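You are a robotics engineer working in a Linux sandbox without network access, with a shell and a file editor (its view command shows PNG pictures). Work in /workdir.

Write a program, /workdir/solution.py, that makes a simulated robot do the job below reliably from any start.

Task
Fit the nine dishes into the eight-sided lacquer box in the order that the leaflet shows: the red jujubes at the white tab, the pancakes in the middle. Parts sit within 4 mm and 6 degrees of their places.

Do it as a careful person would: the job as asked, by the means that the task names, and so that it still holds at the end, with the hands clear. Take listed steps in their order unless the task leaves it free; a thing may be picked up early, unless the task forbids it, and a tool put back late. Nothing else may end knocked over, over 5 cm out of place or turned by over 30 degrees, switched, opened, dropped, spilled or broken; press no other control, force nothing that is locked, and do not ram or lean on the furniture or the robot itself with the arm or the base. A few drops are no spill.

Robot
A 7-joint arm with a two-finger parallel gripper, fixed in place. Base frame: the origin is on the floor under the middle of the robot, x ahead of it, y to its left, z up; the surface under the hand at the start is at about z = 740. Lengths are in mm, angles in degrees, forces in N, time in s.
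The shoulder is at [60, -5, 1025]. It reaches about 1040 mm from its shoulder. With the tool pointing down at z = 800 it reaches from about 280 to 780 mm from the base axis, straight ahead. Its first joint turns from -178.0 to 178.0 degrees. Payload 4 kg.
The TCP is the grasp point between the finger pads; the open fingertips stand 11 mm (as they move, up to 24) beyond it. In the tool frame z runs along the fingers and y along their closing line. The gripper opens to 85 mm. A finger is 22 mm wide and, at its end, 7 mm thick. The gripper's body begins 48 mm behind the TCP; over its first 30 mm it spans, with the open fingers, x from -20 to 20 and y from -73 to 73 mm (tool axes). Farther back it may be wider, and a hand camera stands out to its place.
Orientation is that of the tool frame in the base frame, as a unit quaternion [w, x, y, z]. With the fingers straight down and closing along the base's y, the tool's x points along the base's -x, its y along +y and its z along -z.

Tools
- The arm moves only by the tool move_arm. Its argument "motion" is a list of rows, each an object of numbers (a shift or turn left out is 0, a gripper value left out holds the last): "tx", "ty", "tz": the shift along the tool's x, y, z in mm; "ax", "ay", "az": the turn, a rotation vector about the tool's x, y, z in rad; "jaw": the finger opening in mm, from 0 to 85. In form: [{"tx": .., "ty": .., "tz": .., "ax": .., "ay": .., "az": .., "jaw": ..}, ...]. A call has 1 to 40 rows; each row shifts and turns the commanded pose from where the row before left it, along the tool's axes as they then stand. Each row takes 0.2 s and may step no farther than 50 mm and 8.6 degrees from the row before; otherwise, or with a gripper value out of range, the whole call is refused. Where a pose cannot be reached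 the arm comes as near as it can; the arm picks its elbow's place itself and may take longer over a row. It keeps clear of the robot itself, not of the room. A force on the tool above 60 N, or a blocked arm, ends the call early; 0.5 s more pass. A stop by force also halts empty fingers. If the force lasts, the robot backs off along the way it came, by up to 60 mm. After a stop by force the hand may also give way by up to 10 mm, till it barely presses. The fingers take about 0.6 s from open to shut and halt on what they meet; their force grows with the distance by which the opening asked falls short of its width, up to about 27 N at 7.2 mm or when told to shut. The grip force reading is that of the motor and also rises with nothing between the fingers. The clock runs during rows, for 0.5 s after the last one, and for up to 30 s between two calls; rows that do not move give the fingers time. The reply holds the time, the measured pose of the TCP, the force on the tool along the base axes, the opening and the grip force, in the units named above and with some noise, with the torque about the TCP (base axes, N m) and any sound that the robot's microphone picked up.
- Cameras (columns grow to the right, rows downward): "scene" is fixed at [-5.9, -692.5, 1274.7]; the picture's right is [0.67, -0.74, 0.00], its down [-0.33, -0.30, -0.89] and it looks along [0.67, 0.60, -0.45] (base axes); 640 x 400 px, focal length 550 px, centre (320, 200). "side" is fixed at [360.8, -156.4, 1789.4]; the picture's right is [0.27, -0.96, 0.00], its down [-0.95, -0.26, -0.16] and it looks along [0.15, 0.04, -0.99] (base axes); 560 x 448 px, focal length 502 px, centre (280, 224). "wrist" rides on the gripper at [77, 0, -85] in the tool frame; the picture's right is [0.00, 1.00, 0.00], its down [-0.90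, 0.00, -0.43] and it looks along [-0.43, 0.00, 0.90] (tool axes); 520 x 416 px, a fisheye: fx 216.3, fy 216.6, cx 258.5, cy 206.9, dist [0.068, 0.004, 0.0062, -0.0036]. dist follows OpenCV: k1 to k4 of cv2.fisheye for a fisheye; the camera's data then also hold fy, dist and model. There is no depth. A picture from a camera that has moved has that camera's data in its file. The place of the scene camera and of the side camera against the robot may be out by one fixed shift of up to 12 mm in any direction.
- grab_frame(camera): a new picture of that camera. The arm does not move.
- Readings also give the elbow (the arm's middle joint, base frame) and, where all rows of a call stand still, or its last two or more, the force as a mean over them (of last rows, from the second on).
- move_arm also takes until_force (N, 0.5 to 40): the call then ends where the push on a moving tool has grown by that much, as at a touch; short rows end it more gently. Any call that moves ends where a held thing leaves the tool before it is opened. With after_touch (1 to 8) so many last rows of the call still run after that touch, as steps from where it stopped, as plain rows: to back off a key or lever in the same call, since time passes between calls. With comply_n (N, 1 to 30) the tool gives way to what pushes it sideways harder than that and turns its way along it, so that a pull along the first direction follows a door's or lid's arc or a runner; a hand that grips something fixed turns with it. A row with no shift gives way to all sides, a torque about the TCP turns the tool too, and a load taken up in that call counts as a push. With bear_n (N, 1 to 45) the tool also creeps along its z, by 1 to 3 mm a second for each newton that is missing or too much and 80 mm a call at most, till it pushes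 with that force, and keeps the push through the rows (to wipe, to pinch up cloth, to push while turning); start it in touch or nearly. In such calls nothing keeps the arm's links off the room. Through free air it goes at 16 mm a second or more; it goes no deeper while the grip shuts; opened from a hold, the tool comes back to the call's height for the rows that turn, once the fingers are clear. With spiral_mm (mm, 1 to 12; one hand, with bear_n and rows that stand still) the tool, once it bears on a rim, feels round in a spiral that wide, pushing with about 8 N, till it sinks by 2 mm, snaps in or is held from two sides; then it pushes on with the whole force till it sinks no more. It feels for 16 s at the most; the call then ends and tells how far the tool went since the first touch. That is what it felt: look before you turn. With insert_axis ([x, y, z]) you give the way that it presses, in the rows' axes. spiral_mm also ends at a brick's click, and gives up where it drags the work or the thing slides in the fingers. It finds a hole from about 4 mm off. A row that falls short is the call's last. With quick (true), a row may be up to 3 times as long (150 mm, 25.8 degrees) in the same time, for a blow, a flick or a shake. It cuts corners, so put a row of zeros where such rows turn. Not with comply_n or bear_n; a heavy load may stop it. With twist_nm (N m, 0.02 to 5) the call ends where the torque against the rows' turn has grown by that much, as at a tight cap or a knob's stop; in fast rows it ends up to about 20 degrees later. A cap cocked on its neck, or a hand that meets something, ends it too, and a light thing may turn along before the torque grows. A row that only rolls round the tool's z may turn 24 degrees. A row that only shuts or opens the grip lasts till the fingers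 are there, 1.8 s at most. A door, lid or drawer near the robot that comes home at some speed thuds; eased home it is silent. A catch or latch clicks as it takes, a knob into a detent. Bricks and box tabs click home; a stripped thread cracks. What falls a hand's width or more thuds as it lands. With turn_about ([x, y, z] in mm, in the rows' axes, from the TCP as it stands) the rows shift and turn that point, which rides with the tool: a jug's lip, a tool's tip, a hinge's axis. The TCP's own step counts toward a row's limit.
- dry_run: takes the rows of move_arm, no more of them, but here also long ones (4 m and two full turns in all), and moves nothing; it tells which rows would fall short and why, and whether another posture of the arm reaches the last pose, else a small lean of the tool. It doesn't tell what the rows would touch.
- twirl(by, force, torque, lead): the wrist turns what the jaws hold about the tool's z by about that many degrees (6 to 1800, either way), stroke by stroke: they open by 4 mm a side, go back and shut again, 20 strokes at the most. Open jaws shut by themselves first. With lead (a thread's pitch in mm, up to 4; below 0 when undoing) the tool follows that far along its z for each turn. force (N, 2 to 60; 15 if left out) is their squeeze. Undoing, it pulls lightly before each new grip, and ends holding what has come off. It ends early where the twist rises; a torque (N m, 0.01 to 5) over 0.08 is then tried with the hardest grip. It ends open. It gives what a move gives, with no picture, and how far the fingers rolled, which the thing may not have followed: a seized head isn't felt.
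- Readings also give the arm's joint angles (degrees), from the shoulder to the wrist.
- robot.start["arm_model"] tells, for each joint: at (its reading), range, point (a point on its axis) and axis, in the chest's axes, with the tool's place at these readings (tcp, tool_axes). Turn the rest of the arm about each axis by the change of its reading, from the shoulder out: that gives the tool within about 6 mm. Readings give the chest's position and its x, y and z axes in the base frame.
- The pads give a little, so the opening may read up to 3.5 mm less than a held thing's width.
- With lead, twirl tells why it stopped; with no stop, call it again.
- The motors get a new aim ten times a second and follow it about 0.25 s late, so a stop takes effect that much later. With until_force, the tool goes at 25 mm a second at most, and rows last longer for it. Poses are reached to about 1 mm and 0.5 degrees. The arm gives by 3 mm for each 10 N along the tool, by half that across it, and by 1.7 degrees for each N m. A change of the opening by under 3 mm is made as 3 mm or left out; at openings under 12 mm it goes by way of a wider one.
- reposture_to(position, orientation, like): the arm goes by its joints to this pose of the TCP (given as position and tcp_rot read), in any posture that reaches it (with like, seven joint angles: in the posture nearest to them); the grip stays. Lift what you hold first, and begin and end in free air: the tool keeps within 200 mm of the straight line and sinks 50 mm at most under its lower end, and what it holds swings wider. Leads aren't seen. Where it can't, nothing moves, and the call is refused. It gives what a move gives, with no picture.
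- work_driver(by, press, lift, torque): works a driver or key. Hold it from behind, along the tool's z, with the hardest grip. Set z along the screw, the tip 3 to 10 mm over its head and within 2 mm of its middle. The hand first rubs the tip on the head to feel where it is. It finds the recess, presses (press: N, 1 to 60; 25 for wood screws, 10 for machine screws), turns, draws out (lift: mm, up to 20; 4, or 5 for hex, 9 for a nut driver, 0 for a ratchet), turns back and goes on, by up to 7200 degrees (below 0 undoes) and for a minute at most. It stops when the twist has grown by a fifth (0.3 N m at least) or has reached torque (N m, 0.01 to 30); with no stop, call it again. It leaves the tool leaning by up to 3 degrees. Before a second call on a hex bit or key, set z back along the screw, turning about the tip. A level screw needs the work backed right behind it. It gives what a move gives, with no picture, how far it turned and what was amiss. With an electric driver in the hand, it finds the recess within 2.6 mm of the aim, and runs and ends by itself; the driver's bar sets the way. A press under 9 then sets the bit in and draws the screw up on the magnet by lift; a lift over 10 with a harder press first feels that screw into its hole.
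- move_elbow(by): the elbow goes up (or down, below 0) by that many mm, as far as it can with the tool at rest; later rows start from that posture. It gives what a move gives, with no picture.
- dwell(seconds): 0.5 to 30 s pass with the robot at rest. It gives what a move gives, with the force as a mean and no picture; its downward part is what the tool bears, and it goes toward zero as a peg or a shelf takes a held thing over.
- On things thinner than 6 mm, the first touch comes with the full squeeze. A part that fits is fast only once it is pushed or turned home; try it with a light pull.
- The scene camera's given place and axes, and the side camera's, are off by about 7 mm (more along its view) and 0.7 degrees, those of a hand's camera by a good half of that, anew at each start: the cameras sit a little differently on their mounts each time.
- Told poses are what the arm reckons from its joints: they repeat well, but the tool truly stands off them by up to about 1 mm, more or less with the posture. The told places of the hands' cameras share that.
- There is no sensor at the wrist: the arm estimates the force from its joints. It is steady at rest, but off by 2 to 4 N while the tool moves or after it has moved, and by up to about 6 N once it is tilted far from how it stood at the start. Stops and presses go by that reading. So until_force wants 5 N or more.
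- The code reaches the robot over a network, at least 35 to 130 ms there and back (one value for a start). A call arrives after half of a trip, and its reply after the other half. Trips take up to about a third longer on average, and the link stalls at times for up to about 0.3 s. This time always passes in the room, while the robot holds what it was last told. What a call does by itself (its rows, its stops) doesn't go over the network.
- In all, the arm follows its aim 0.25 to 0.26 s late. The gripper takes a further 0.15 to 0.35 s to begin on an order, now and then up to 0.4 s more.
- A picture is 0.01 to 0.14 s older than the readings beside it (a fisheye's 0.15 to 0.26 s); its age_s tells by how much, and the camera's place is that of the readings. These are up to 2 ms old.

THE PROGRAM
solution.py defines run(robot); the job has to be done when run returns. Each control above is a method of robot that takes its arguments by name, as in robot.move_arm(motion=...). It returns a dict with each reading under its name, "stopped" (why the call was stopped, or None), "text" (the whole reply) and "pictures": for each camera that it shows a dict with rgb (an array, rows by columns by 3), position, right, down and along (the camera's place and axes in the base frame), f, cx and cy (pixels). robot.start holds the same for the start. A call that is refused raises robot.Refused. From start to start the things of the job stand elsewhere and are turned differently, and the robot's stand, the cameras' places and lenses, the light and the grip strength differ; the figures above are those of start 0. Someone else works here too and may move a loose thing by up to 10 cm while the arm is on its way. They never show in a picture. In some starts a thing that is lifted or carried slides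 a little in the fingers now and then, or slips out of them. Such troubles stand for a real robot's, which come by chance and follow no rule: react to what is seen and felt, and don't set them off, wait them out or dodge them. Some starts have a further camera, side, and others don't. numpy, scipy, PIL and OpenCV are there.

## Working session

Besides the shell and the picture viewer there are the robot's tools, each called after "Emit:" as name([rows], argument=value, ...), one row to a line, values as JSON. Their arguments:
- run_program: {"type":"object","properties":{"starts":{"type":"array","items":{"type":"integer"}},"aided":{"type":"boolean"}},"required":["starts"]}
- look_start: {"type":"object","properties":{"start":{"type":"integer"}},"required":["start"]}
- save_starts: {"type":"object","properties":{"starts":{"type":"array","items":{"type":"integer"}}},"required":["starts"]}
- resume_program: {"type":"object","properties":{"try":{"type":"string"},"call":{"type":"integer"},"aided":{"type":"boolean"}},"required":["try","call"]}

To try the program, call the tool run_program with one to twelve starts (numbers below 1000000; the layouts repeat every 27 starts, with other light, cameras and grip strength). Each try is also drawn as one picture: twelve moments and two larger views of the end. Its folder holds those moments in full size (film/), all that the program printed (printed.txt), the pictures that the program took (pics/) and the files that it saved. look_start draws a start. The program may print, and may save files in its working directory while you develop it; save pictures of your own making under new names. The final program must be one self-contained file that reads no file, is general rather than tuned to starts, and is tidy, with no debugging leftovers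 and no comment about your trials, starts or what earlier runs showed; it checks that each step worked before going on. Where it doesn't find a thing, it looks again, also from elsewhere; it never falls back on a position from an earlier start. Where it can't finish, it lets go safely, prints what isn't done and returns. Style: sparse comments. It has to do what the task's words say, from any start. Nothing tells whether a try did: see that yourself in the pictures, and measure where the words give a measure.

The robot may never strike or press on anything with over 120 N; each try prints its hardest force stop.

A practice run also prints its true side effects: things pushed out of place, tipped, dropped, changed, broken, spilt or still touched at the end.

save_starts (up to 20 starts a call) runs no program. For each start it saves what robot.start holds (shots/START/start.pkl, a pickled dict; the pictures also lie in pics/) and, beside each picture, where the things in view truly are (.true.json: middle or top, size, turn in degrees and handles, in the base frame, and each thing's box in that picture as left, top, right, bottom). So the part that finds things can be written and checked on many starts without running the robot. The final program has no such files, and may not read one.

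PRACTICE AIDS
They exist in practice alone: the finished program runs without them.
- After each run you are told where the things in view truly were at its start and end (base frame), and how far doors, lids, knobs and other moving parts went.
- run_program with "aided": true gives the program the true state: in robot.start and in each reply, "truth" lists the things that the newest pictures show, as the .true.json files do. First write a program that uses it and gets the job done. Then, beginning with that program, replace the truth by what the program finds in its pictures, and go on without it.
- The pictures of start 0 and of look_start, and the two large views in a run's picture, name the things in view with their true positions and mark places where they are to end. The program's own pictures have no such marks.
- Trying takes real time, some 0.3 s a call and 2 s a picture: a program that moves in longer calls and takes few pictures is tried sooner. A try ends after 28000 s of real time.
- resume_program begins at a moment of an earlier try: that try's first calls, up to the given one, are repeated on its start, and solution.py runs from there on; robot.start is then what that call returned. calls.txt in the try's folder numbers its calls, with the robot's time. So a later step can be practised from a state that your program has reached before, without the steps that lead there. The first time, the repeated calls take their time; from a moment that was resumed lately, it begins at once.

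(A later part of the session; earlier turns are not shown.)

Emit:
run_program(starts=[8,10,11,19,20,21,22,24], aided=true)

```text
start 8: the program ran to its end; ended at 237 s after 148 calls; force stops 0; side effects: none; picture: runs/006_start8/film.png
truly, at the start (base frame, mm): eight-sided lacquer box middle [630.0, 26.0, 753.0], turned -92.0 degrees; jujube dish middle [661.0, -161.0, 760.0], turned -168.0 degrees; chestnut dish middle [675.0, 242.0, 760.0], turned -128.0 degrees; sesame sweet dish middle [539.0, 249.0, 760.0], turned -13.0 degrees; pine nut dish middle [501.0, -165.0, 760.0], turned 72.0 degrees; ginkgo nut dish middle [681.0, 357.0, 760.0], turned -73.0 degrees; persimmon dish middle [506.0, -335.0, 760.0], turned -98.0 degrees; walnut dish middle [666.0, -331.0, 760.0], turned -73.0 degrees; rice puff dish middle [546.0, 365.0, 760.0], turned 77.0 degrees; pancake dish middle [584.0, -248.0, 767.0], turned -78.0 degrees; grey feast tray middle [584.0, -248.0, 746.0], turned -88.0 degrees; platter leaflet middle [873.0, 119.0, 873.0], turned -89.0 degrees
truly, at the end (base frame, mm): eight-sided lacquer box middle [630.0, 26.0, 753.0], turned -92.0 degrees; jujube dish middle [579.0, 29.0, 768.0], turned -92.0 degrees; chestnut dish middle [594.0, -14.0, 768.0], turned -47.0 degrees; sesame sweet dish middle [636.0, -33.0, 768.0], turned -2.0 degrees; pine nut dish middle [679.0, -17.0, 768.0], turned 43.0 degrees; ginkgo nut dish middle [697.0, 23.0, 768.0], turned 88.0 degrees; persimmon dish middle [682.0, 67.0, 768.0], turned 133.0 degrees; walnut dish middle [641.0, 85.0, 768.0], turned 178.0 degrees; rice puff dish middle [597.0, 69.0, 768.0], turned -137.0 degrees; pancake dish middle [638.0, 25.0, 775.0], turned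 -92.0 degrees; platter leaflet middle [873.0, 119.0, 873.0], turned -89.0 degrees; grey feast tray middle [584.0, -248.0, 746.0], turned -88.0 degrees; cream feast tray middle [610.0, 303.0, 746.0], turned -93.0 degrees
 [597.0, 69.0, 768.0], 'size': [71.0, 56.0, 32.0], 'yaw': -137.0, 'tilt': 0, 'foot_top_z': [752.0, 784.0]} {'name': 'eight-sided lacquer box', 'centre': [630.0, 26.0, 753.0], 'size': [191.0, 207.0, 26.0], 'yaw': -92.0, 'tilt': 0, 'foot_top_z': [740.0, 766.0]}
pancake [ 584. -248.  840.] [57.  0.  0.] err [0.  0.1 0.2] [-0.2  0.  -0.1] [-18  73  72] None [-0.1, 1.2, -0.8] 74.1 0.0 []
 [ 584.  -248.   797.2] [57.  0.  0.] err [-0.5  0.1  0.1] [-0.2  0.  -0.1] [-18  75  71] None [-1.8, -0.3, 0.9] 74.1 0.0 []
   REL pancake at [ 0.2  0.4 30.3] tilt 0 yaw -78.0 [584.0, -248.0, 767.0] 74.1 218.6
 jaw 0 59.3 41.6 [-1.9, -0.8, 0.4]
   REL pancake grip [-0.3 -0.4 30.4] tilt 0 yaw -78.0 [584.0, -248.0, 767.0] 59.3 221.0
 [ 584.  -248.   817.2] [57.  0.  0.] err [-0.2  0.5 -0.3] [-0.3 -0.2  0.4] [-18  74  71] None [-1.9, 1.1, -1.7] 59.3 41.9 []
   REL pancake lift [-0.2  0.3 29.9] tilt 0 yaw -79.0 [584.0, -248.0, 787.0] 59.3 222.4
 [ 584.  -248.   847.2] [57.  0.  0.] err [ 0.3 -0.4  0.3] [ 0.1  0.2 -0.1] [-18  72  72] None [-0.7, 0.3, -1.1] 59.3 41.4 []
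   REL pancake up [-0.8  0.2 30.5] tilt 0 yaw -78.0 [584.0, -249.0, 817.0] 59.3 223.5
 [638.   25.7 847.2] [43.  0.  0.] err [ 0.1  0.2 -1.1] [-0.2 -0.2 -0.1] [-13  73  32] None [-1.2, 0.2, -1.0] 59.3 41.8 []
   REL pancake over [-0.6  0.5 30.1] tilt 0 yaw -92.0 [638.0, 25.0, 816.0] 59.3 226.5
 [638.   25.7 841.2] [43.  0.  0.] err [-0.6  0.3 -0.4] [ 0.3 -0.  -0.1] [-14  73  33] None [-0.1, -1.0, -0.1] 59.3 41.7 []
   REL pancake low [-0.3 -0.1 29.8] tilt 0 yaw -92.0 [637.0, 26.0, 811.0] 59.3 227.8
PLACE [638.   25.7 802.2] [43.  0.  0.] err [ 0.2 -0.7  3. ] [-0.3 -0.1 -0.1] [-13  75  32] stopped in row 12: the force on the tool changed by as much as was asked; the commanded pose now lies on the row's line, as far along as the tool got [-0.5, 0.0, 2.0] 59.3 42.2 []
   REL pancake down [-0.1 -0.3 30.2] tilt 0 yaw -92.0 [638.0, 25.0, 775.0] 59.3 230.9
 jaw 64 64.0 0.0 [-0.7, -0.1, 1.9]
 [638.   25.7 867.2] [43.  0.  0.] err [ 0.   0.4 -0.2] [ 0.3 -0.  -0.1] [-14  71  33] None [-1.1, 0.0, -1.6] 64.0 0.1 []
   END {'name': 'pancake dish', 'centre': [638.0, 25.0, 775.0], 'size': [59.0, 59.0, 46.0], 'yaw': -92.0, 'tilt': 0, 'foot_top_z': [752.0, 798.0]} {'name': 'eight-sided lacquer box', 'centre': [630.0, 26.0, 753.0], 'size': [191.0, 207.0, 26.0], 'yaw': -92.0, 'tilt': 0, 'foot_top_z': [740.0, 766.0]}
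 [598.   23.9 870. ] [3. 0. 0.] err [-0.  -0.7 -0.2] [-0.   0.3 -0.1] [-4 82 -2] None [-0.2, -0.6, -1.0] 85.0 0.2 []
BYE

start 10: the program ran to its end; ended at 220 s after 148 calls; force stops 0; side effects: none; picture: runs/006_start10/film.png
truly, at the start (base frame, mm): eight-sided lacquer box middle [611.0, 7.0, 753.0], turned -91.0 degrees; jujube dish middle [671.0, -179.0, 760.0], turned -169.0 degrees; chestnut dish middle [668.0, 193.0, 760.0], turned -130.0 degrees; sesame sweet dish middle [532.0, 203.0, 760.0], turned -15.0 degrees; pine nut dish middle [511.0, -181.0, 760.0], turned 71.0 degrees; ginkgo nut dish middle [691.0, 316.0, 760.0], turned -107.0 degrees; persimmon dish middle [513.0, -351.0, 760.0], turned -99.0 degrees; walnut dish middle [688.0, -330.0, 760.0], turned 91.0 degrees; rice puff dish middle [541.0, 319.0, 760.0], turned 75.0 degrees; pancake dish middle [592.0, -265.0, 767.0], turned -79.0 degrees; grey feast tray middle [592.0, -265.0, 746.0], turned -89.0 degrees
truly, at the end (base frame, mm): eight-sided lacquer box middle [611.0, 7.0, 753.0], turned -91.0 degrees; jujube dish middle [560.0, 8.0, 768.0], turned -91.0 degrees; chestnut dish middle [578.0, -34.0, 768.0], turned -46.0 degrees; sesame sweet dish middle [618.0, -52.0, 768.0], turned -1.0 degrees; pine nut dish middle [659.0, -37.0, 768.0], turned 44.0 degrees; ginkgo nut dish middle [678.0, 5.0, 768.0], turned 89.0 degrees; persimmon dish middle [661.0, 48.0, 768.0], turned 133.0 degrees; walnut dish middle [620.0, 66.0, 768.0], turned 179.0 degrees; rice puff dish middle [578.0, 49.0, 768.0], turned -136.0 degrees; pancake dish middle [619.0, 7.0, 775.0], turned -91.0 degrees; cream feast tray middle [605.0, 256.0, 746.0], turned -95.0 degrees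; platter leaflet middle [871.0, 17.0, 873.0], turned -91.0 degrees; grey feast tray middle [592.0, -265.0, 746.0], turned -89.0 degrees
-136.    0.    0.] err [-0.2 -0.2  0.5] [ 0.  -0.1 -0.2] [  13   88 -132] None [-1.1, -0.9, 0.7] 64.4 0.2 []
   END {'name': 'rice puff dish', 'centre': [578.0, 49.0, 768.0], 'size': [71.0, 56.0, 32.0], 'yaw': -136.0, 'tilt': 0, 'foot_top_z': [752.0, 784.0]} {'name': 'eight-sided lacquer box', 'centre': [611.0, 7.0, 753.0], 'size': [191.0, 207.0, 26.0], 'yaw': -91.0, 'tilt': 0, 'foot_top_z': [740.0, 766.0]}
pancake [ 592. -265.  840.] [56.  0.  0.] err [ 0.2 -0.2 -0.9] [-0.1 -0.1  0.1] [-35  69  63] None [-1.6, -0.9, 0.2] 74.5 0.1 []
 [ 592.  -265.   797.2] [56.  0.  0.] err [-0.6  0.5 -0.2] [-0.1 -0.1  0.2] [-34  71  61] None [-0.4, -1.2, 0.9] 74.5 0.0 []
   REL pancake at [-0.   0.7 30. ] tilt 0 yaw -79.0 [592.0, -265.0, 767.0] 74.5 202.5
 jaw 0 58.7 20.1 [0.0, -0.8, 0.9]
   REL pancake grip [-0.6 -0.2 30.4] tilt 0 yaw -79.0 [591.0, -265.0, 767.0] 58.7 204.2
 [ 592.  -265.   817.2] [56.  0.  0.] err [ 0.3  0.2 -0.4] [0.1 0.2 0.1] [-36  69  62] None [-1.3, -0.2, -0.6] 58.7 21.4 []
   REL pancake lift [-0.4 -0.1 30.8] tilt 0 yaw -79.0 [592.0, -265.0, 786.0] 58.7 205.6
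 [ 592.  -265.   847.2] [56.  0.  0.] err [-0.3 -0.3  0.5] [-0.1 -0.1 -0.5] [-36  68  63] None [0.5, 0.1, -0.2] 58.7 20.5 []
   REL pancake up [-0.9 -0.3 30.7] tilt 0 yaw -79.0 [591.0, -266.0, 817.0] 58.7 206.6
 [619.    6.9 847.2] [44.  0.  0.] err [ 1.1  0.1 -1.6] [ 0.3 -0.1  0.4] [-32  77  24] None [-0.7, -1.1, 0.7] 58.7 20.5 []
   REL pancake over [-0.   0.1 30.6] tilt 0 yaw -91.0 [620.0, 7.0, 815.0] 58.7 209.5
 [619.    6.9 841.2] [44.  0.  0.] err [ 0.4 -0.3  0.6] [-0.4  0.1 -0. ] [-32  78  24] None [0.0, -0.5, 1.4] 58.7 20.4 []
   REL pancake low [-0.7 -0.1 29.8] tilt 1 yaw -91.0 [619.0, 6.0, 812.0] 58.7 210.8
PLACE [619.    6.9 802.2] [44.  0.  0.] err [ 0.5 -0.2  3. ] [ 0.  -0.1 -0. ] [-30  79  23] None [-1.3, -0.3, 7.7] 58.7 20.4 []
   REL pancake down [-0.1 -0.5 30.2] tilt 0 yaw -91.0 [619.0, 7.0, 775.0] 58.7 213.7
 jaw 64 64.4 0.0 [1.2, -0.6, 2.9]
 [619.    6.9 867.2] [44.  0.  0.] err [ 0.2  0.4 -2.9] [ 0.1 -0.1 -0. ] [-32  76  25] None [-0.9, -1.3, 1.0] 64.4 0.1 []
   END {'name': 'pancake dish', 'centre': [619.0, 7.0, 775.0], 'size': [59.0, 59.0, 46.0], 'yaw': -91.0, 'tilt': 0, 'foot_top_z': [752.0, 798.0]} {'name': 'eight-sided lacquer box', 'centre': [611.0, 7.0, 753.0], 'size': [191.0, 207.0, 26.0], 'yaw': -91.0, 'tilt': 0, 'foot_top_z': [740.0, 766.0]}
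 [579.    6.4 870. ] [1. 0. 0.] err [-0.3 -0.2 -0.4] [-0.3  0.2  0.1] [-21  86 -13] None [-0.9, -1.8, 0.1] 85.3 0.0 []
BYE

start 11: the program ran to its end; ended at 255 s after 167 calls; force stops 0; side effects: none; picture: runs/006_start11/film.png
truly, at the start (base frame, mm): eight-sided lacquer box middle [603.0, 57.0, 753.0], turned -81.0 degrees; jujube dish middle [694.0, -154.0, 760.0], turned -172.0 degrees; chestnut dish middle [669.0, 251.0, 760.0], turned -127.0 degrees; sesame sweet dish middle [533.0, 255.0, 760.0], turned -12.0 degrees; pine nut dish middle [534.0, -148.0, 760.0], turned 68.0 degrees; ginkgo nut dish middle [672.0, 367.0, 760.0], turned -72.0 degrees; persimmon dish middle [528.0, -318.0, 760.0], turned -102.0 degrees; walnut dish middle [688.0, -324.0, 760.0], turned -77.0 degrees; rice puff dish middle [536.0, 371.0, 760.0], turned 78.0 degrees; pancake dish middle [610.0, -255.0, 767.0], turned 178.0 degrees; grey feast tray middle [611.0, -236.0, 746.0], turned -92.0 degrees
truly, at the end (base frame, mm): eight-sided lacquer box middle [603.0, 57.0, 753.0], turned -81.0 degrees; jujube dish middle [553.0, 48.0, 768.0], turned -81.0 degrees; chestnut dish middle [576.0, 10.0, 768.0], turned -36.0 degrees; sesame sweet dish middle [621.0, 0.0, 768.0], turned 9.0 degrees; pine nut dish middle [659.0, 23.0, 768.0], turned 53.0 degrees; ginkgo nut dish middle [670.0, 66.0, 768.0], turned 99.0 degrees; persimmon dish middle [646.0, 106.0, 768.0], turned 144.0 degrees; walnut dish middle [603.0, 117.0, 768.0], turned -171.0 degrees; rice puff dish middle [563.0, 93.0, 768.0], turned -126.0 degrees; pancake dish middle [596.0, -219.0, 767.0], turned 153.0 degrees; cream feast tray middle [602.0, 311.0, 746.0], turned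 -92.0 degrees; platter leaflet middle [870.0, 60.0, 873.0], turned -90.0 degrees; grey feast tray middle [611.0, -236.0, 746.0], turned -92.0 degrees
17, 0.14, 0.01]
torque: [-0.04, -0.06, 0.1]
width: 0.0
grasp_force: 31.2
joint angles: [-11.3, 48.4, -32.7, 78.6, 27.6, 61.0, 72.8]
elbow: [365.1, -67.0, 1307.1]
joints allow a turn about the tool's z of: [310.0, -120.0]
chest position: [-0.2, 0.0, 1024.9]
chest axes: [[1.0, 0.0, 0.0], [0.0, 1.0, 0.0], [0.0, 0.0, 1.0]]
 [611.2  58.3 920. ] [99.  0.  0.] err [-0.2 -0.8  0.1] [-0.2  0.3 -0.3] [-36  73  75] None [0.3, -0.4, 0.6] 85.1 0.1 []
   REL pancake lost [-303.7  -41.2  151.3] tilt 0 yaw 174.0 [620.0, -248.0, 767.0] 85.1 237.8
pancake [ 620. -248.  840.] [84.  0.  0.] err [-1.6 -0.2  0.8] [0.4 0.1 0. ] [-29  63  92] None [-0.4, -0.3, -0.3] 74.2 0.1 []
 [ 620.  -248.   797.2] [84.  0.  0.] err [0.  0.2 0.1] [-0.2 -0.1  0.5] [-29  66  90] None [0.3, -0.6, 0.6] 74.2 0.1 []
   REL pancake at [-0.2 -0.1 30.3] tilt 0 yaw 174.0 [620.0, -248.0, 767.0] 74.2 242.4
 jaw 0 59.1 38.7 [0.4, -0.4, 0.3]
   REL pancake grip [-0.  -0.3 30.7] tilt 0 yaw 174.0 [620.0, -248.0, 767.0] 59.1 244.0
 [ 620.  -248.   817.2] [84.  0.  0.] err [ 0.4 -0.1 -0.3] [ 0.2 -0.   0. ] [-30  64  91] None [1.1, -0.3, -1.3] 59.1 38.3 []
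   REL pancake lift [ 0.1 -0.3 30.9] tilt 1 yaw 174.0 [620.0, -248.0, 786.0] 59.1 245.4
 [ 620.  -248.   847.2] [84.  0.  0.] err [0.1 0.1 0. ] [ 0.1 -0.1  0. ] [-30  63  92] stopped in row 2: the held thing left the tool; the commanded pose is now the measured one [0.3, -0.3, 0.4] 47.5 2.0 []
   REL pancake up [ 26.3 -26.9  80.2] tilt 0 yaw 153.0 [596.0, -219.0, 767.0] 47.5 246.8
 [610.9  58.3 847.2] [99.  0.  0.] err [-0.9 -0.3  0.1] [-0.1 -0.1 -0.1] [-32  79  73] None [0.2, 0.0, 0.1] 0.0 27.7 []
   REL pancake over [-271.2  -57.7   80.6] tilt 0 yaw 153.0 [596.0, -219.0, 767.0] 0.0 250.1
LOST time_s: 250.1
position: [610.0, 58.0, 847.3]
tcp_rot: [0.001, 0.649, 0.761, 0.0]
wrist_force: [0.2, 0.0, 0.1]
mean force: [0.07, -0.11, 0.15]
torque: [0.07, 0.15, 0.05]
width: 0.0
grasp_force: 27.7
joint angles: [-11.3, 48.2, -32.4, 78.9, 27.3, 60.7, 73.3]
elbow: [364.0, -66.9, 1308.1]
joints allow a turn about the tool's z of: [310.0, -120.0]
chest position: [-0.2, 0.0, 1024.9]
chest axes: [[1.0, 0.0, 0.0], [0.0, 1.0, 0.0], [0.0, 0.0, 1.0]]
 [610.  58. 920.] [99.  0.  0.] err [ 0.2 -0.5  0.5] [ 0.2  0.3 -0.1] [-34  73  76] None [-0.7, -1.5, 0.7] 85.1 0.0 []
   REL pancake lost [-271.5  -57.1  152.5] tilt 0 yaw 153.0 [596.0, -219.0, 767.0] 85.1 251.6
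 [571.1  54.  870. ] [6. 0. 0.] err [ 0.6  0.4 -0.5] [-0.1  0.1  0.3] [-11  87  -7] None [0.8, 0.5, 0.7] 85.1 0.0 []
BYE

start 19: the program ran to its end; ended at 225 s after 148 calls; force stops 0; side effects: none; picture: runs/006_start19/film.png
truly, at the start (base frame, mm): eight-sided lacquer box middle [602.0, 10.0, 753.0], turned -89.0 degrees; jujube dish middle [674.0, -186.0, 760.0], turned -168.0 degrees; chestnut dish middle [668.0, 197.0, 760.0], turned -125.0 degrees; sesame sweet dish middle [532.0, 197.0, 760.0], turned -10.0 degrees; pine nut dish middle [514.0, -192.0, 760.0], turned 72.0 degrees; ginkgo nut dish middle [689.0, 338.0, 760.0], turned -70.0 degrees; persimmon dish middle [520.0, -362.0, 760.0], turned -98.0 degrees; walnut dish middle [672.0, -368.0, 760.0], turned -20.0 degrees; rice puff dish middle [532.0, 313.0, 760.0], turned 80.0 degrees; pancake dish middle [597.0, -274.0, 767.0], turned -78.0 degrees; grey feast tray middle [597.0, -274.0, 746.0], turned -88.0 degrees
truly, at the end (base frame, mm): eight-sided lacquer box middle [602.0, 10.0, 753.0], turned -89.0 degrees; jujube dish middle [551.0, 8.0, 768.0], turned -89.0 degrees; chestnut dish middle [568.0, -32.0, 768.0], turned -44.0 degrees; sesame sweet dish middle [612.0, -49.0, 768.0], turned 1.0 degrees; pine nut dish middle [653.0, -31.0, 768.0], turned 46.0 degrees; ginkgo nut dish middle [669.0, 11.0, 768.0], turned 91.0 degrees; persimmon dish middle [651.0, 53.0, 768.0], turned 136.0 degrees; walnut dish middle [610.0, 69.0, 768.0], turned -179.0 degrees; rice puff dish middle [567.0, 51.0, 768.0], turned -134.0 degrees; pancake dish middle [609.0, 9.0, 775.0], turned -89.0 degrees; cream feast tray middle [600.0, 255.0, 746.0], turned -90.0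 degrees; platter leaflet middle [860.0, -28.0, 873.0], turned -91.0 degrees; grey feast tray middle [597.0, -274.0, 746.0], turned -88.0 degrees
]
 [567.2  51.5 850.8] [46.  0.  0.] err [-0.2 -0.4 -0.2] [ 0.  -0.1 -0.2] [-27  89  23] None [-1.6, 0.4, 0.3] 64.1 0.1 []
   END {'name': 'rice puff dish', 'centre': [567.0, 51.0, 768.0], 'size': [71.0, 56.0, 32.0], 'yaw': -134.0, 'tilt': 0, 'foot_top_z': [752.0, 784.0]} {'name': 'eight-sided lacquer box', 'centre': [602.0, 10.0, 753.0], 'size': [191.0, 207.0, 26.0], 'yaw': -89.0, 'tilt': 0, 'foot_top_z': [740.0, 766.0]}
pancake [ 597. -274.  840.] [57.  0.  0.] err [-0.4 -0.5 -0.6] [0.1 0.1 0.1] [-29  66  68] None [-1.1, 2.3, -1.5] 73.9 0.0 []
 [ 597.  -274.   797.2] [57.  0.  0.] err [0.2 0.7 0.4] [ 0.2 -0.   0.1] [-28  68  67] None [0.7, 1.5, 1.3] 73.9 0.0 []
   REL pancake at [-0.7  0.3 30.6] tilt 0 yaw -78.0 [597.0, -274.0, 767.0] 73.9 207.2
 jaw 0 58.9 31.1 [-0.1, 1.2, 3.0]
   REL pancake grip [-0.8  0.1 30.9] tilt 0 yaw -78.0 [597.0, -274.0, 767.0] 58.9 208.9
 [ 597.  -274.   817.2] [57.  0.  0.] err [-0.7 -0.3 -0.8] [0.  0.  0.1] [-28  68  68] None [0.7, 2.3, -1.4] 58.9 30.5 []
   REL pancake lift [-0.8  0.1 31.4] tilt 0 yaw -78.0 [596.0, -275.0, 785.0] 58.9 210.3
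 [ 597.  -274.   847.2] [57.  0.  0.] err [ 0.1 -0.1  0.7] [-0.1  0.1 -0.4] [-29  66  69] None [-0.3, 1.3, 0.5] 58.9 31.1 []
   REL pancake up [-0.9  0.4 30.9] tilt 0 yaw -77.0 [597.0, -275.0, 817.0] 58.9 211.3
 [610.   10.1 847.2] [46.  0.  0.] err [ 1.  -0.  -1.8] [ 0.  -0.1 -0.1] [-26  79  29] None [-0.5, 0.5, 0.4] 58.9 31.5 []
   REL pancake over [-1.4  0.1 30.4] tilt 0 yaw -89.0 [610.0, 9.0, 815.0] 58.9 214.3
 [610.   10.1 841.2] [46.  0.  0.] err [0.4 0.4 0.4] [ 0.  -0.1 -0.1] [-26  80  29] None [-0.5, 0.8, -0.1] 58.9 30.7 []
   REL pancake low [-1.3 -0.6 30.6] tilt 0 yaw -89.0 [609.0, 10.0, 811.0] 58.9 215.5
PLACE [610.   10.1 802.2] [46.  0.  0.] err [ 0.1 -0.5  3.7] [ 0.   0.  -0.1] [-24  82  28] None [-2.2, 0.2, 5.0] 58.9 31.3 []
   REL pancake down [-1.2 -0.4 30.9] tilt 0 yaw -89.0 [609.0, 9.0, 775.0] 58.9 218.4
 jaw 64 64.4 0.0 [-0.3, 0.6, 0.0]
 [610.   10.1 867.2] [46.  0.  0.] err [-0.7 -0.1 -3.7] [0.  0.  0.5] [-26  79  29] None [-1.1, -0.3, 0.6] 64.4 0.0 []
   END {'name': 'pancake dish', 'centre': [609.0, 9.0, 775.0], 'size': [59.0, 59.0, 46.0], 'yaw': -89.0, 'tilt': 0, 'foot_top_z': [752.0, 798.0]} {'name': 'eight-sided lacquer box', 'centre': [602.0, 10.0, 753.0], 'size': [191.0, 207.0, 26.0], 'yaw': -89.0, 'tilt': 0, 'foot_top_z': [740.0, 766.0]}
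 [570.    9.4 870. ] [1. 0. 0.] err [ 0.3  0.4 -0.3] [ 0.1  0.1 -0.1] [-14  88  -8] None [-0.1, 1.7, -1.4] 85.3 0.1 []
BYE

start 20: the program ran to its end; ended at 249 s after 159 calls; force stops 0; side effects: none; picture: runs/006_start20/film.png
truly, at the start (base frame, mm): eight-sided lacquer box middle [595.0, 57.0, 753.0], turned -92.0 degrees; jujube dish middle [655.0, -128.0, 760.0], turned -167.0 degrees; chestnut dish middle [668.0, 247.0, 760.0], turned -125.0 degrees; sesame sweet dish middle [532.0, 247.0, 760.0], turned -10.0 degrees; pine nut dish middle [495.0, -138.0, 760.0], turned 73.0 degrees; ginkgo nut dish middle [668.0, 363.0, 760.0], turned -70.0 degrees; persimmon dish middle [506.0, -308.0, 760.0], turned -97.0 degrees; walnut dish middle [665.0, -298.0, 760.0], turned -72.0 degrees; rice puff dish middle [532.0, 363.0, 760.0], turned 80.0 degrees; pancake dish middle [580.0, -218.0, 767.0], turned -77.0 degrees; cream feast tray middle [600.0, 305.0, 746.0], turned -90.0 degrees
truly, at the end (base frame, mm): eight-sided lacquer box middle [595.0, 57.0, 753.0], turned -92.0 degrees; jujube dish middle [544.0, 58.0, 768.0], turned -92.0 degrees; chestnut dish middle [561.0, 17.0, 768.0], turned -47.0 degrees; sesame sweet dish middle [602.0, -2.0, 768.0], turned -2.0 degrees; pine nut dish middle [644.0, 13.0, 768.0], turned 43.0 degrees; ginkgo nut dish middle [662.0, 56.0, 768.0], turned 88.0 degrees; persimmon dish middle [646.0, 97.0, 768.0], turned 133.0 degrees; walnut dish middle [606.0, 116.0, 768.0], turned 178.0 degrees; rice puff dish middle [564.0, 101.0, 768.0], turned -137.0 degrees; pancake dish middle [604.0, 56.0, 775.0], turned -92.0 degrees; cream feast tray middle [600.0, 305.0, 746.0], turned -90.0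 degrees; grey feast tray middle [580.0, -218.0, 746.0], turned -87.0 degrees; platter leaflet middle [873.0, 107.0, 873.0], turned -89.0 degrees
1.2, 0.7]
 [562.4 100.2 850.8] [43.  0.  0.] err [0.3 0.5 0.4] [ 0.3 -0.  -0.1] [-16  88  22] None [2.1, 0.9, 1.3] 64.8 0.0 []
   END {'name': 'rice puff dish', 'centre': [564.0, 101.0, 768.0], 'size': [71.0, 56.0, 32.0], 'yaw': -137.0, 'tilt': 0, 'foot_top_z': [752.0, 784.0]} {'name': 'eight-sided lacquer box', 'centre': [595.0, 57.0, 753.0], 'size': [191.0, 207.0, 26.0], 'yaw': -92.0, 'tilt': 0, 'foot_top_z': [740.0, 766.0]}
pancake [ 580. -218.  840.] [58.  0.  0.] err [-0.7 -1.   0.4] [-0.1 -0.1  0.2] [-19  77  69] None [2.0, -0.1, 0.7] 74.0 0.1 []
 [ 580.  -218.   797.2] [58.  0.  0.] err [ 0.5  0.7 -0.3] [-0.2 -0.1 -0.3] [-18  79  68] None [1.0, 1.5, 2.0] 74.0 0.0 []
   REL pancake at [-0.8 -0.2 29.9] tilt 0 yaw -77.0 [580.0, -218.0, 767.0] 74.0 230.6
 jaw 0 59.2 43.5 [1.2, 1.6, 2.1]
   REL pancake grip [-0.2  0.6 30.2] tilt 0 yaw -77.0 [581.0, -218.0, 767.0] 59.2 232.2
 [ 580.  -218.   817.2] [58.  0.  0.] err [0.1 0.  0.4] [0.2 0.4 0.3] [-19  78  69] None [3.0, 0.7, 0.2] 58.8 43.3 []
   REL pancake lift [-1.1  0.6 30.6] tilt 0 yaw -77.0 [580.0, -219.0, 787.0] 58.8 233.6
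 [ 580.  -218.   847.2] [58.  0.  0.] err [0.2 0.2 0.6] [ 0.  -0.3 -0.3] [-19  76  69] None [1.6, 0.3, 0.0] 58.8 43.9 []
   REL pancake up [-1.   0.5 29.8] tilt 0 yaw -77.0 [580.0, -219.0, 818.0] 58.8 234.9
 [603.   56.7 847.2] [43.  0.  0.] err [ 0.6 -0.5 -1.6] [ 0.  -0.1  0.3] [-14  81  28] None [1.7, 0.5, -0.5] 58.8 43.3 []
   REL pancake over [-0.5 -0.2 30.6] tilt 0 yaw -92.0 [603.0, 56.0, 815.0] 58.8 237.9
 [603.   56.7 841.2] [43.  0.  0.] err [-0.2  0.6 -0.2] [ 0.  -0.1 -0.2] [-14  81  28] None [1.8, 1.0, -0.9] 58.8 43.4 []
   REL pancake low [-0.7 -0.3 31. ] tilt 0 yaw -92.0 [602.0, 57.0, 810.0] 58.8 239.3
PLACE [603.   56.7 802.2] [43.  0.  0.] err [ 1.2 -0.4  3.2] [-0.3  0.1 -0.2] [-13  83  28] None [1.7, -0.1, 4.8] 58.8 43.0 []
   REL pancake down [-0.4 -0.1 30.4] tilt 0 yaw -92.0 [604.0, 56.0, 775.0] 58.8 242.3
 jaw 64 64.0 0.1 [2.2, -0.2, 0.3]
 [603.   56.7 867.2] [43.  0.  0.] err [-0.5  0.1 -3.5] [ 0.  -0.1  0.3] [-14  80  28] None [2.8, 1.3, 1.1] 64.0 0.0 []
   END {'name': 'pancake dish', 'centre': [604.0, 56.0, 775.0], 'size': [59.0, 59.0, 46.0], 'yaw': -92.0, 'tilt': 0, 'foot_top_z': [752.0, 798.0]} {'name': 'eight-sided lacquer box', 'centre': [595.0, 57.0, 753.0], 'size': [191.0, 207.0, 26.0], 'yaw': -92.0, 'tilt': 0, 'foot_top_z': [740.0, 766.0]}
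 [563.2  52.6 870. ] [6. 0. 0.] err [0.6 0.6 0.1] [-0.   0.1 -0.1] [-5 89 -3] None [2.8, 1.0, -0.4] 85.2 0.0 []
BYE

start 21: the program ran to its end; ended at 237 s after 148 calls; force stops 0; side effects: none; picture: runs/006_start21/film.png
truly, at the start (base frame, mm): eight-sided lacquer box middle [626.0, 47.0, 753.0], turned 89.0 degrees; jujube dish middle [682.0, -154.0, 760.0], turned -171.0 degrees; chestnut dish middle [668.0, 247.0, 760.0], turned -125.0 degrees; sesame sweet dish middle [532.0, 247.0, 760.0], turned -10.0 degrees; pine nut dish middle [522.0, -150.0, 760.0], turned 69.0 degrees; ginkgo nut dish middle [668.0, 363.0, 760.0], turned -70.0 degrees; persimmon dish middle [518.0, -320.0, 760.0], turned -101.0 degrees; walnut dish middle [644.0, -330.0, 760.0], turned -12.0 degrees; rice puff dish middle [532.0, 363.0, 760.0], turned 80.0 degrees; pancake dish middle [600.0, -237.0, 767.0], turned -81.0 degrees; cream feast tray middle [600.0, 305.0, 746.0], turned -90.0 degrees
truly, at the end (base frame, mm): eight-sided lacquer box middle [626.0, 47.0, 753.0], turned 89.0 degrees; jujube dish middle [677.0, 46.0, 768.0], turned 89.0 degrees; chestnut dish middle [660.0, 89.0, 768.0], turned 134.0 degrees; sesame sweet dish middle [619.0, 107.0, 768.0], turned 179.0 degrees; pine nut dish middle [577.0, 91.0, 768.0], turned -136.0 degrees; ginkgo nut dish middle [559.0, 49.0, 768.0], turned -91.0 degrees; persimmon dish middle [574.0, 7.0, 768.0], turned -46.0 degrees; walnut dish middle [615.0, -11.0, 768.0], turned -1.0 degrees; rice puff dish middle [658.0, 4.0, 768.0], turned 44.0 degrees; pancake dish middle [617.0, 48.0, 775.0], turned -91.0 degrees; platter leaflet middle [858.0, 130.0, 873.0], turned -89.0 degrees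; cream feast tray middle [600.0, 305.0, 746.0], turned -90.0 degrees; grey feast tray middle [600.0, -237.0, 746.0], turned -91.0 degrees
8 0.1 [-0.6, -0.2, 0.3]
 [659.3   4.3 850.8] [44.  0.  0.] err [ 0.1 -0.1 -3.7] [-0.   0.1 -0.2] [ 8 68 49] None [-0.6, 0.5, -1.1] 64.8 0.0 []
   END {'name': 'rice puff dish', 'centre': [658.0, 4.0, 768.0], 'size': [71.0, 56.0, 32.0], 'yaw': 44.0, 'tilt': 0, 'foot_top_z': [752.0, 784.0]} {'name': 'eight-sided lacquer box', 'centre': [626.0, 47.0, 753.0], 'size': [191.0, 207.0, 26.0], 'yaw': 89.0, 'tilt': 0, 'foot_top_z': [740.0, 766.0]}
pancake [ 600. -237.  840.] [54.  0.  0.] err [0. 0. 1.] [ 0.3 -0.3  0.3] [ 6 70 81] None [-0.5, -0.7, 1.8] 73.9 0.1 []
 [ 600.  -237.   797.2] [54.  0.  0.] err [ 0.7  0.  -0.1] [-0.1  0.1 -0.3] [ 5 73 81] None [-0.3, 0.4, 0.5] 73.9 0.1 []
   REL pancake at [-0.5 -0.6 30.1] tilt 0 yaw -81.0 [600.0, -237.0, 767.0] 73.9 219.1
 jaw 0 59.3 44.0 [-0.1, 0.6, 0.6]
   REL pancake grip [-0.7  0.7 30.4] tilt 0 yaw -81.0 [601.0, -238.0, 767.0] 59.3 220.9
 [ 600.  -237.   817.2] [54.  0.  0.] err [-0.5 -0.2 -0.2] [-0.2  0.1 -0.3] [ 5 72 81] None [0.5, 1.8, -0.7] 59.3 43.6 []
   REL pancake lift [-1. -0. 31.] tilt 0 yaw -81.0 [599.0, -238.0, 786.0] 59.3 222.4
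 [ 600.  -237.   847.2] [54.  0.  0.] err [ 0.  -0.2 -0.1] [-0.1  0.1  0.3] [ 5 71 81] None [-0.8, -0.4, -0.9] 59.3 44.3 []
   REL pancake up [-0.7  0.4 30.1] tilt 0 yaw -82.0 [600.0, -238.0, 817.0] 59.3 223.5
 [618.   47.1 847.2] [44.  0.  0.] err [ 0.2  0.6 -0.5] [ 0.2 -0.2  0.1] [ 8 78 44] None [-0.7, -1.1, 0.3] 59.3 43.3 []
   REL pancake over [-0.5  0.5 30.7] tilt 0 yaw -91.0 [618.0, 47.0, 816.0] 59.3 226.6
 [618.   47.1 841.2] [44.  0.  0.] err [-0.1 -1.  -0.1] [-0.1  0.2  0.2] [ 8 79 44] None [-0.1, -0.1, 0.6] 59.3 43.9 []
   REL pancake low [-0.1  0.1 30.1] tilt 0 yaw -91.0 [618.0, 46.0, 811.0] 59.3 227.9
PLACE [618.   47.1 802.2] [44.  0.  0.] err [-0.4  0.9  3.4] [ 0.  -0.1 -0.3] [ 8 80 45] None [-1.3, -0.5, 6.0] 59.3 44.0 []
   REL pancake down [-0.4 -0.4 30.6] tilt 0 yaw -91.0 [617.0, 48.0, 775.0] 59.3 230.9
 jaw 64 64.1 0.0 [0.3, -0.3, 1.1]
 [618.   47.1 867.2] [44.  0.  0.] err [ 0.4  0.2 -3.3] [-0.  -0.3  0.2] [ 8 77 44] None [-0.2, 1.7, 0.7] 64.1 0.1 []
   END {'name': 'pancake dish', 'centre': [617.0, 48.0, 775.0], 'size': [59.0, 59.0, 46.0], 'yaw': -91.0, 'tilt': 0, 'foot_top_z': [752.0, 798.0]} {'name': 'eight-sided lacquer box', 'centre': [626.0, 47.0, 753.0], 'size': [191.0, 207.0, 26.0], 'yaw': 89.0, 'tilt': 0, 'foot_top_z': [740.0, 766.0]}
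 [578.1  43.8 870. ] [5. 0. 0.] err [-0.1 -0.5 -0.3] [-0.   0.1 -0.2] [18 87 11] None [0.3, 0.6, -0.6] 85.2 0.0 []
BYE

start 22: the program ran to its end; ended at 221 s after 150 calls; force stops 0; side effects: none; picture: runs/006_start22/film.png
truly, at the start (base frame, mm): eight-sided lacquer box middle [630.0, 65.0, 753.0], turned -90.0 degrees; jujube dish middle [695.0, -124.0, 760.0], turned -170.0 degrees; chestnut dish middle [673.0, 251.0, 760.0], turned -123.0 degrees; sesame sweet dish middle [537.0, 247.0, 760.0], turned -8.0 degrees; pine nut dish middle [535.0, -123.0, 760.0], turned 70.0 degrees; ginkgo nut dish middle [669.0, 367.0, 760.0], turned -68.0 degrees; persimmon dish middle [534.0, -293.0, 760.0], turned -100.0 degrees; walnut dish middle [714.0, -228.0, 760.0], turned -83.0 degrees; rice puff dish middle [533.0, 363.0, 760.0], turned 82.0 degrees; pancake dish middle [615.0, -208.0, 767.0], turned -80.0 degrees; grey feast tray middle [615.0, -208.0, 746.0], turned -90.0 degrees
truly, at the end (base frame, mm): eight-sided lacquer box middle [631.0, 65.0, 753.0], turned -90.0 degrees; jujube dish middle [579.0, 65.0, 768.0], turned -90.0 degrees; chestnut dish middle [597.0, 23.0, 768.0], turned -45.0 degrees; sesame sweet dish middle [639.0, 6.0, 768.0], turned 0.0 degrees; pine nut dish middle [679.0, 23.0, 768.0], turned 45.0 degrees; ginkgo nut dish middle [697.0, 66.0, 768.0], turned 90.0 degrees; persimmon dish middle [681.0, 107.0, 768.0], turned 135.0 degrees; walnut dish middle [639.0, 124.0, 768.0], turned -179.0 degrees; rice puff dish middle [597.0, 108.0, 768.0], turned -135.0 degrees; pancake dish middle [638.0, 65.0, 775.0], turned -90.0 degrees; platter leaflet middle [872.0, 67.0, 873.0], turned -90.0 degrees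; cream feast tray middle [603.0, 307.0, 746.0], turned -88.0 degrees; grey feast tray middle [615.0, -208.0, 746.0], turned -90.0 degrees
 0.  0.] err [-0.3 -0.1 -2.2] [ 0.2 -0.2 -0.2] [-36  80  12] None [0.9, -0.6, -0.3] 64.0 0.1 []
   END {'name': 'rice puff dish', 'centre': [597.0, 108.0, 768.0], 'size': [71.0, 56.0, 32.0], 'yaw': -135.0, 'tilt': 0, 'foot_top_z': [752.0, 784.0]} {'name': 'eight-sided lacquer box', 'centre': [631.0, 65.0, 753.0], 'size': [191.0, 207.0, 26.0], 'yaw': -90.0, 'tilt': 0, 'foot_top_z': [740.0, 766.0]}
pancake [ 615. -208.  840.] [55.  0.  0.] err [-1.4 -0.7 -1. ] [0.3 0.  0.4] [-39  69  54] None [-0.5, 0.8, 0.8] 73.9 0.1 []
 [ 615.  -208.   797.2] [55.  0.  0.] err [-0.1  0.7 -0.1] [-0.4 -0.1 -0.1] [-38  71  52] None [-0.9, -0.5, 0.8] 73.9 0.0 []
   REL pancake at [-0.5  0.3 30.1] tilt 0 yaw -80.0 [615.0, -208.0, 767.0] 73.9 204.4
 jaw 0 58.7 40.5 [-0.7, -0.5, 1.0]
   REL pancake grip [-1.  -0.5 30.4] tilt 0 yaw -80.0 [614.0, -208.0, 767.0] 58.7 205.9
 [ 615.  -208.   817.2] [55.  0.  0.] err [ 0.2 -0.4  0. ] [ 0.3  0.  -0.1] [-38  70  54] None [-0.5, -0.7, -1.2] 58.7 40.1 []
   REL pancake lift [-1.2 -0.5 31.2] tilt 0 yaw -80.0 [614.0, -209.0, 786.0] 58.7 207.3
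 [ 615.  -208.   847.2] [55.  0.  0.] err [-0.6  0.2  0.3] [-0.3  0.4  0.2] [-39  69  54] None [-0.3, -0.1, 0.0] 58.7 40.4 []
   REL pancake up [-0.6 -0.4 30.5] tilt 0 yaw -80.0 [614.0, -208.0, 817.0] 58.7 208.3
 [639.   65.  847.2] [45.  0.  0.] err [ 0.2  0.  -0.7] [ 0.2 -0.2 -0. ] [-36  71  18] None [-0.3, -0.8, -0.6] 58.7 39.9 []
   REL pancake over [-0.8 -0.7 30.5] tilt 1 yaw -90.0 [638.0, 65.0, 816.0] 58.7 211.3
 [639.   65.  841.2] [45.  0.  0.] err [-0.1 -0.3  0.6] [-0.3  0.1  0.1] [-36  72  18] None [-0.2, -1.3, -0.5] 58.7 40.1 []
   REL pancake low [-1.2 -0.3 30.8] tilt 0 yaw -90.0 [638.0, 64.0, 811.0] 58.7 212.5
PLACE [639.   65.  802.2] [45.  0.  0.] err [-0.2  0.   3.6] [-0.  -0.3  0.1] [-34  73  17] None [-2.4, -0.6, 6.0] 58.7 40.3 []
   REL pancake down [-0.4 -0.6 30.8] tilt 0 yaw -90.0 [638.0, 65.0, 775.0] 58.7 215.5
 jaw 64 64.0 0.1 [-0.5, -0.3, -0.2]
 [639.   65.  867.2] [45.  0.  0.] err [-0.3 -0.6 -4.2] [ 0.4 -0.2 -0. ] [-36  70  20] None [0.1, -0.8, -0.2] 64.0 0.1 []
   END {'name': 'pancake dish', 'centre': [638.0, 65.0, 775.0], 'size': [59.0, 59.0, 46.0], 'yaw': -90.0, 'tilt': 0, 'foot_top_z': [752.0, 798.0]} {'name': 'eight-sided lacquer box', 'centre': [631.0, 65.0, 753.0], 'size': [191.0, 207.0, 26.0], 'yaw': -90.0, 'tilt': 0, 'foot_top_z': [740.0, 766.0]}
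 [599.3  60.5 870. ] [6. 0. 0.] err [ 0.   0.6 -0.4] [-0.1  0.5 -0. ] [-28  80 -16] None [-0.2, -0.7, 0.5] 85.1 0.0 []
BYE

start 24: the program ran to its end; ended at 228 s after 148 calls; force stops 0; side effects: none; picture: runs/006_start24/film.png
truly, at the start (base frame, mm): eight-sided lacquer box middle [639.0, 8.0, 753.0], turned -98.0 degrees; jujube dish middle [653.0, -188.0, 760.0], turned -162.0 degrees; chestnut dish middle [668.0, 197.0, 760.0], turned -125.0 degrees; sesame sweet dish middle [532.0, 197.0, 760.0], turned -10.0 degrees; pine nut dish middle [494.0, -209.0, 760.0], turned 78.0 degrees; ginkgo nut dish middle [670.0, 341.0, 760.0], turned -32.0 degrees; persimmon dish middle [517.0, -378.0, 760.0], turned -92.0 degrees; walnut dish middle [671.0, -291.0, 760.0], turned -96.0 degrees; rice puff dish middle [532.0, 313.0, 760.0], turned 80.0 degrees; pancake dish middle [585.0, -283.0, 767.0], turned -72.0 degrees; cream feast tray middle [600.0, 255.0, 746.0], turned -90.0 degrees
truly, at the end (base frame, mm): eight-sided lacquer box middle [639.0, 8.0, 753.0], turned -98.0 degrees; jujube dish middle [588.0, 15.0, 768.0], turned -98.0 degrees; chestnut dish middle [600.0, -29.0, 768.0], turned -53.0 degrees; sesame sweet dish middle [638.0, -51.0, 768.0], turned -8.0 degrees; pine nut dish middle [682.0, -41.0, 768.0], turned 37.0 degrees; ginkgo nut dish middle [705.0, -1.0, 768.0], turned 82.0 degrees; persimmon dish middle [694.0, 43.0, 768.0], turned 127.0 degrees; walnut dish middle [655.0, 66.0, 768.0], turned 172.0 degrees; rice puff dish middle [611.0, 54.0, 768.0], turned -143.0 degrees; pancake dish middle [648.0, 6.0, 775.0], turned -53.0 degrees; platter leaflet middle [875.0, 24.0, 873.0], turned -90.0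 degrees; cream feast tray middle [600.0, 255.0, 746.0], turned -90.0 degrees; grey feast tray middle [585.0, -283.0, 746.0], turned -82.0 degrees
 850.8] [37.  0.  0.] err [-0.6 -0.  -3.1] [-0.3  0.   0. ] [-13  79  23] None [0.6, -1.3, 0.5] 64.0 0.2 []
   END {'name': 'rice puff dish', 'centre': [611.0, 54.0, 768.0], 'size': [71.0, 56.0, 32.0], 'yaw': -143.0, 'tilt': 0, 'foot_top_z': [752.0, 784.0]} {'name': 'eight-sided lacquer box', 'centre': [639.0, 8.0, 753.0], 'size': [191.0, 207.0, 26.0], 'yaw': -98.0, 'tilt': 0, 'foot_top_z': [740.0, 766.0]}
pancake [ 585. -283.  840.] [63.  0.  0.] err [ 0.1  0.  -1.6] [ 0.3  0.  -0.1] [-20  68  80] None [0.0, -1.5, -1.4] 73.9 0.1 []
 [ 585.  -283.   797.2] [63.  0.  0.] err [ 0.4  0.6 -0.3] [ 0.3  0.  -0.1] [-19  70  80] None [0.8, -1.2, -1.1] 73.9 0.0 []
   REL pancake at [-0.7  0.  29.9] tilt 0 yaw -72.0 [585.0, -283.0, 767.0] 73.9 209.0
 jaw 0 59.2 23.5 [0.8, -0.8, -1.4]
   REL pancake grip [-0.8 -0.  30.3] tilt 0 yaw -72.0 [585.0, -283.0, 767.0] 59.2 210.8
 [ 585.  -283.   817.2] [63.  0.  0.] err [ 0.  -0.6 -0.1] [-0.3  0.1 -0.1] [-19  70  80] None [1.0, -0.4, -3.3] 59.2 23.9 []
   REL pancake lift [-0.4  0.  30.1] tilt 1 yaw -72.0 [585.0, -284.0, 787.0] 59.2 212.2
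 [ 585.  -283.   847.2] [63.  0.  0.] err [ 0.4 -0.1  0.3] [ 0.  -0.3  0.3] [-20  68  80] None [-0.2, -0.8, -1.9] 59.2 24.4 []
   REL pancake up [-0.8  0.1 30.5] tilt 0 yaw -73.0 [585.0, -284.0, 817.0] 59.2 213.3
 [646.9   6.9 847.2] [82.  0.  0.] err [-0.9  0.5  0.8] [ 0.2 -0.   0. ] [-23  70  68] None [0.5, -1.4, -2.2] 59.2 23.7 []
   REL pancake over [-0.4  0.1 30. ] tilt 0 yaw -53.0 [646.0, 7.0, 818.0] 59.2 216.3
 [646.9   6.9 841.2] [82.  0.  0.] err [-0.7 -0.3  0. ] [-0.2  0.3  0. ] [-23  71  68] None [0.9, -2.0, -0.9] 59.2 23.8 []
   REL pancake low [-0.8 -0.2 30.2] tilt 0 yaw -53.0 [646.0, 6.0, 811.0] 59.2 217.7
PLACE [646.9   6.9 802.2] [82.  0.  0.] err [ 0.9 -0.2  3.3] [ 0.3 -0.   0. ] [-22  72  68] None [-0.4, -0.8, 3.5] 59.2 23.5 []
   REL pancake down [-0.7  0.5 30.5] tilt 0 yaw -53.0 [648.0, 6.0, 775.0] 59.2 220.7
 jaw 64 64.5 0.0 [1.2, -0.8, -1.5]
 [646.9   6.9 867.2] [82.  0.  0.] err [-0.2 -0.2 -3.3] [-0.3 -0.2  0. ] [-23  70  69] None [0.0, -0.1, -1.1] 64.5 0.0 []
   END {'name': 'pancake dish', 'centre': [648.0, 6.0, 775.0], 'size': [59.0, 59.0, 46.0], 'yaw': -53.0, 'tilt': 0, 'foot_top_z': [752.0, 798.0]} {'name': 'eight-sided lacquer box', 'centre': [639.0, 8.0, 753.0], 'size': [191.0, 207.0, 26.0], 'yaw': -98.0, 'tilt': 0, 'foot_top_z': [740.0, 766.0]}
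 [606.9   6.4 870. ] [1. 0. 0.] err [0.2 0.1 0.5] [ 0.3  0.  -0.4] [-3 80 -1] None [0.9, -1.7, -2.2] 85.3 0.0 []
BYE
```

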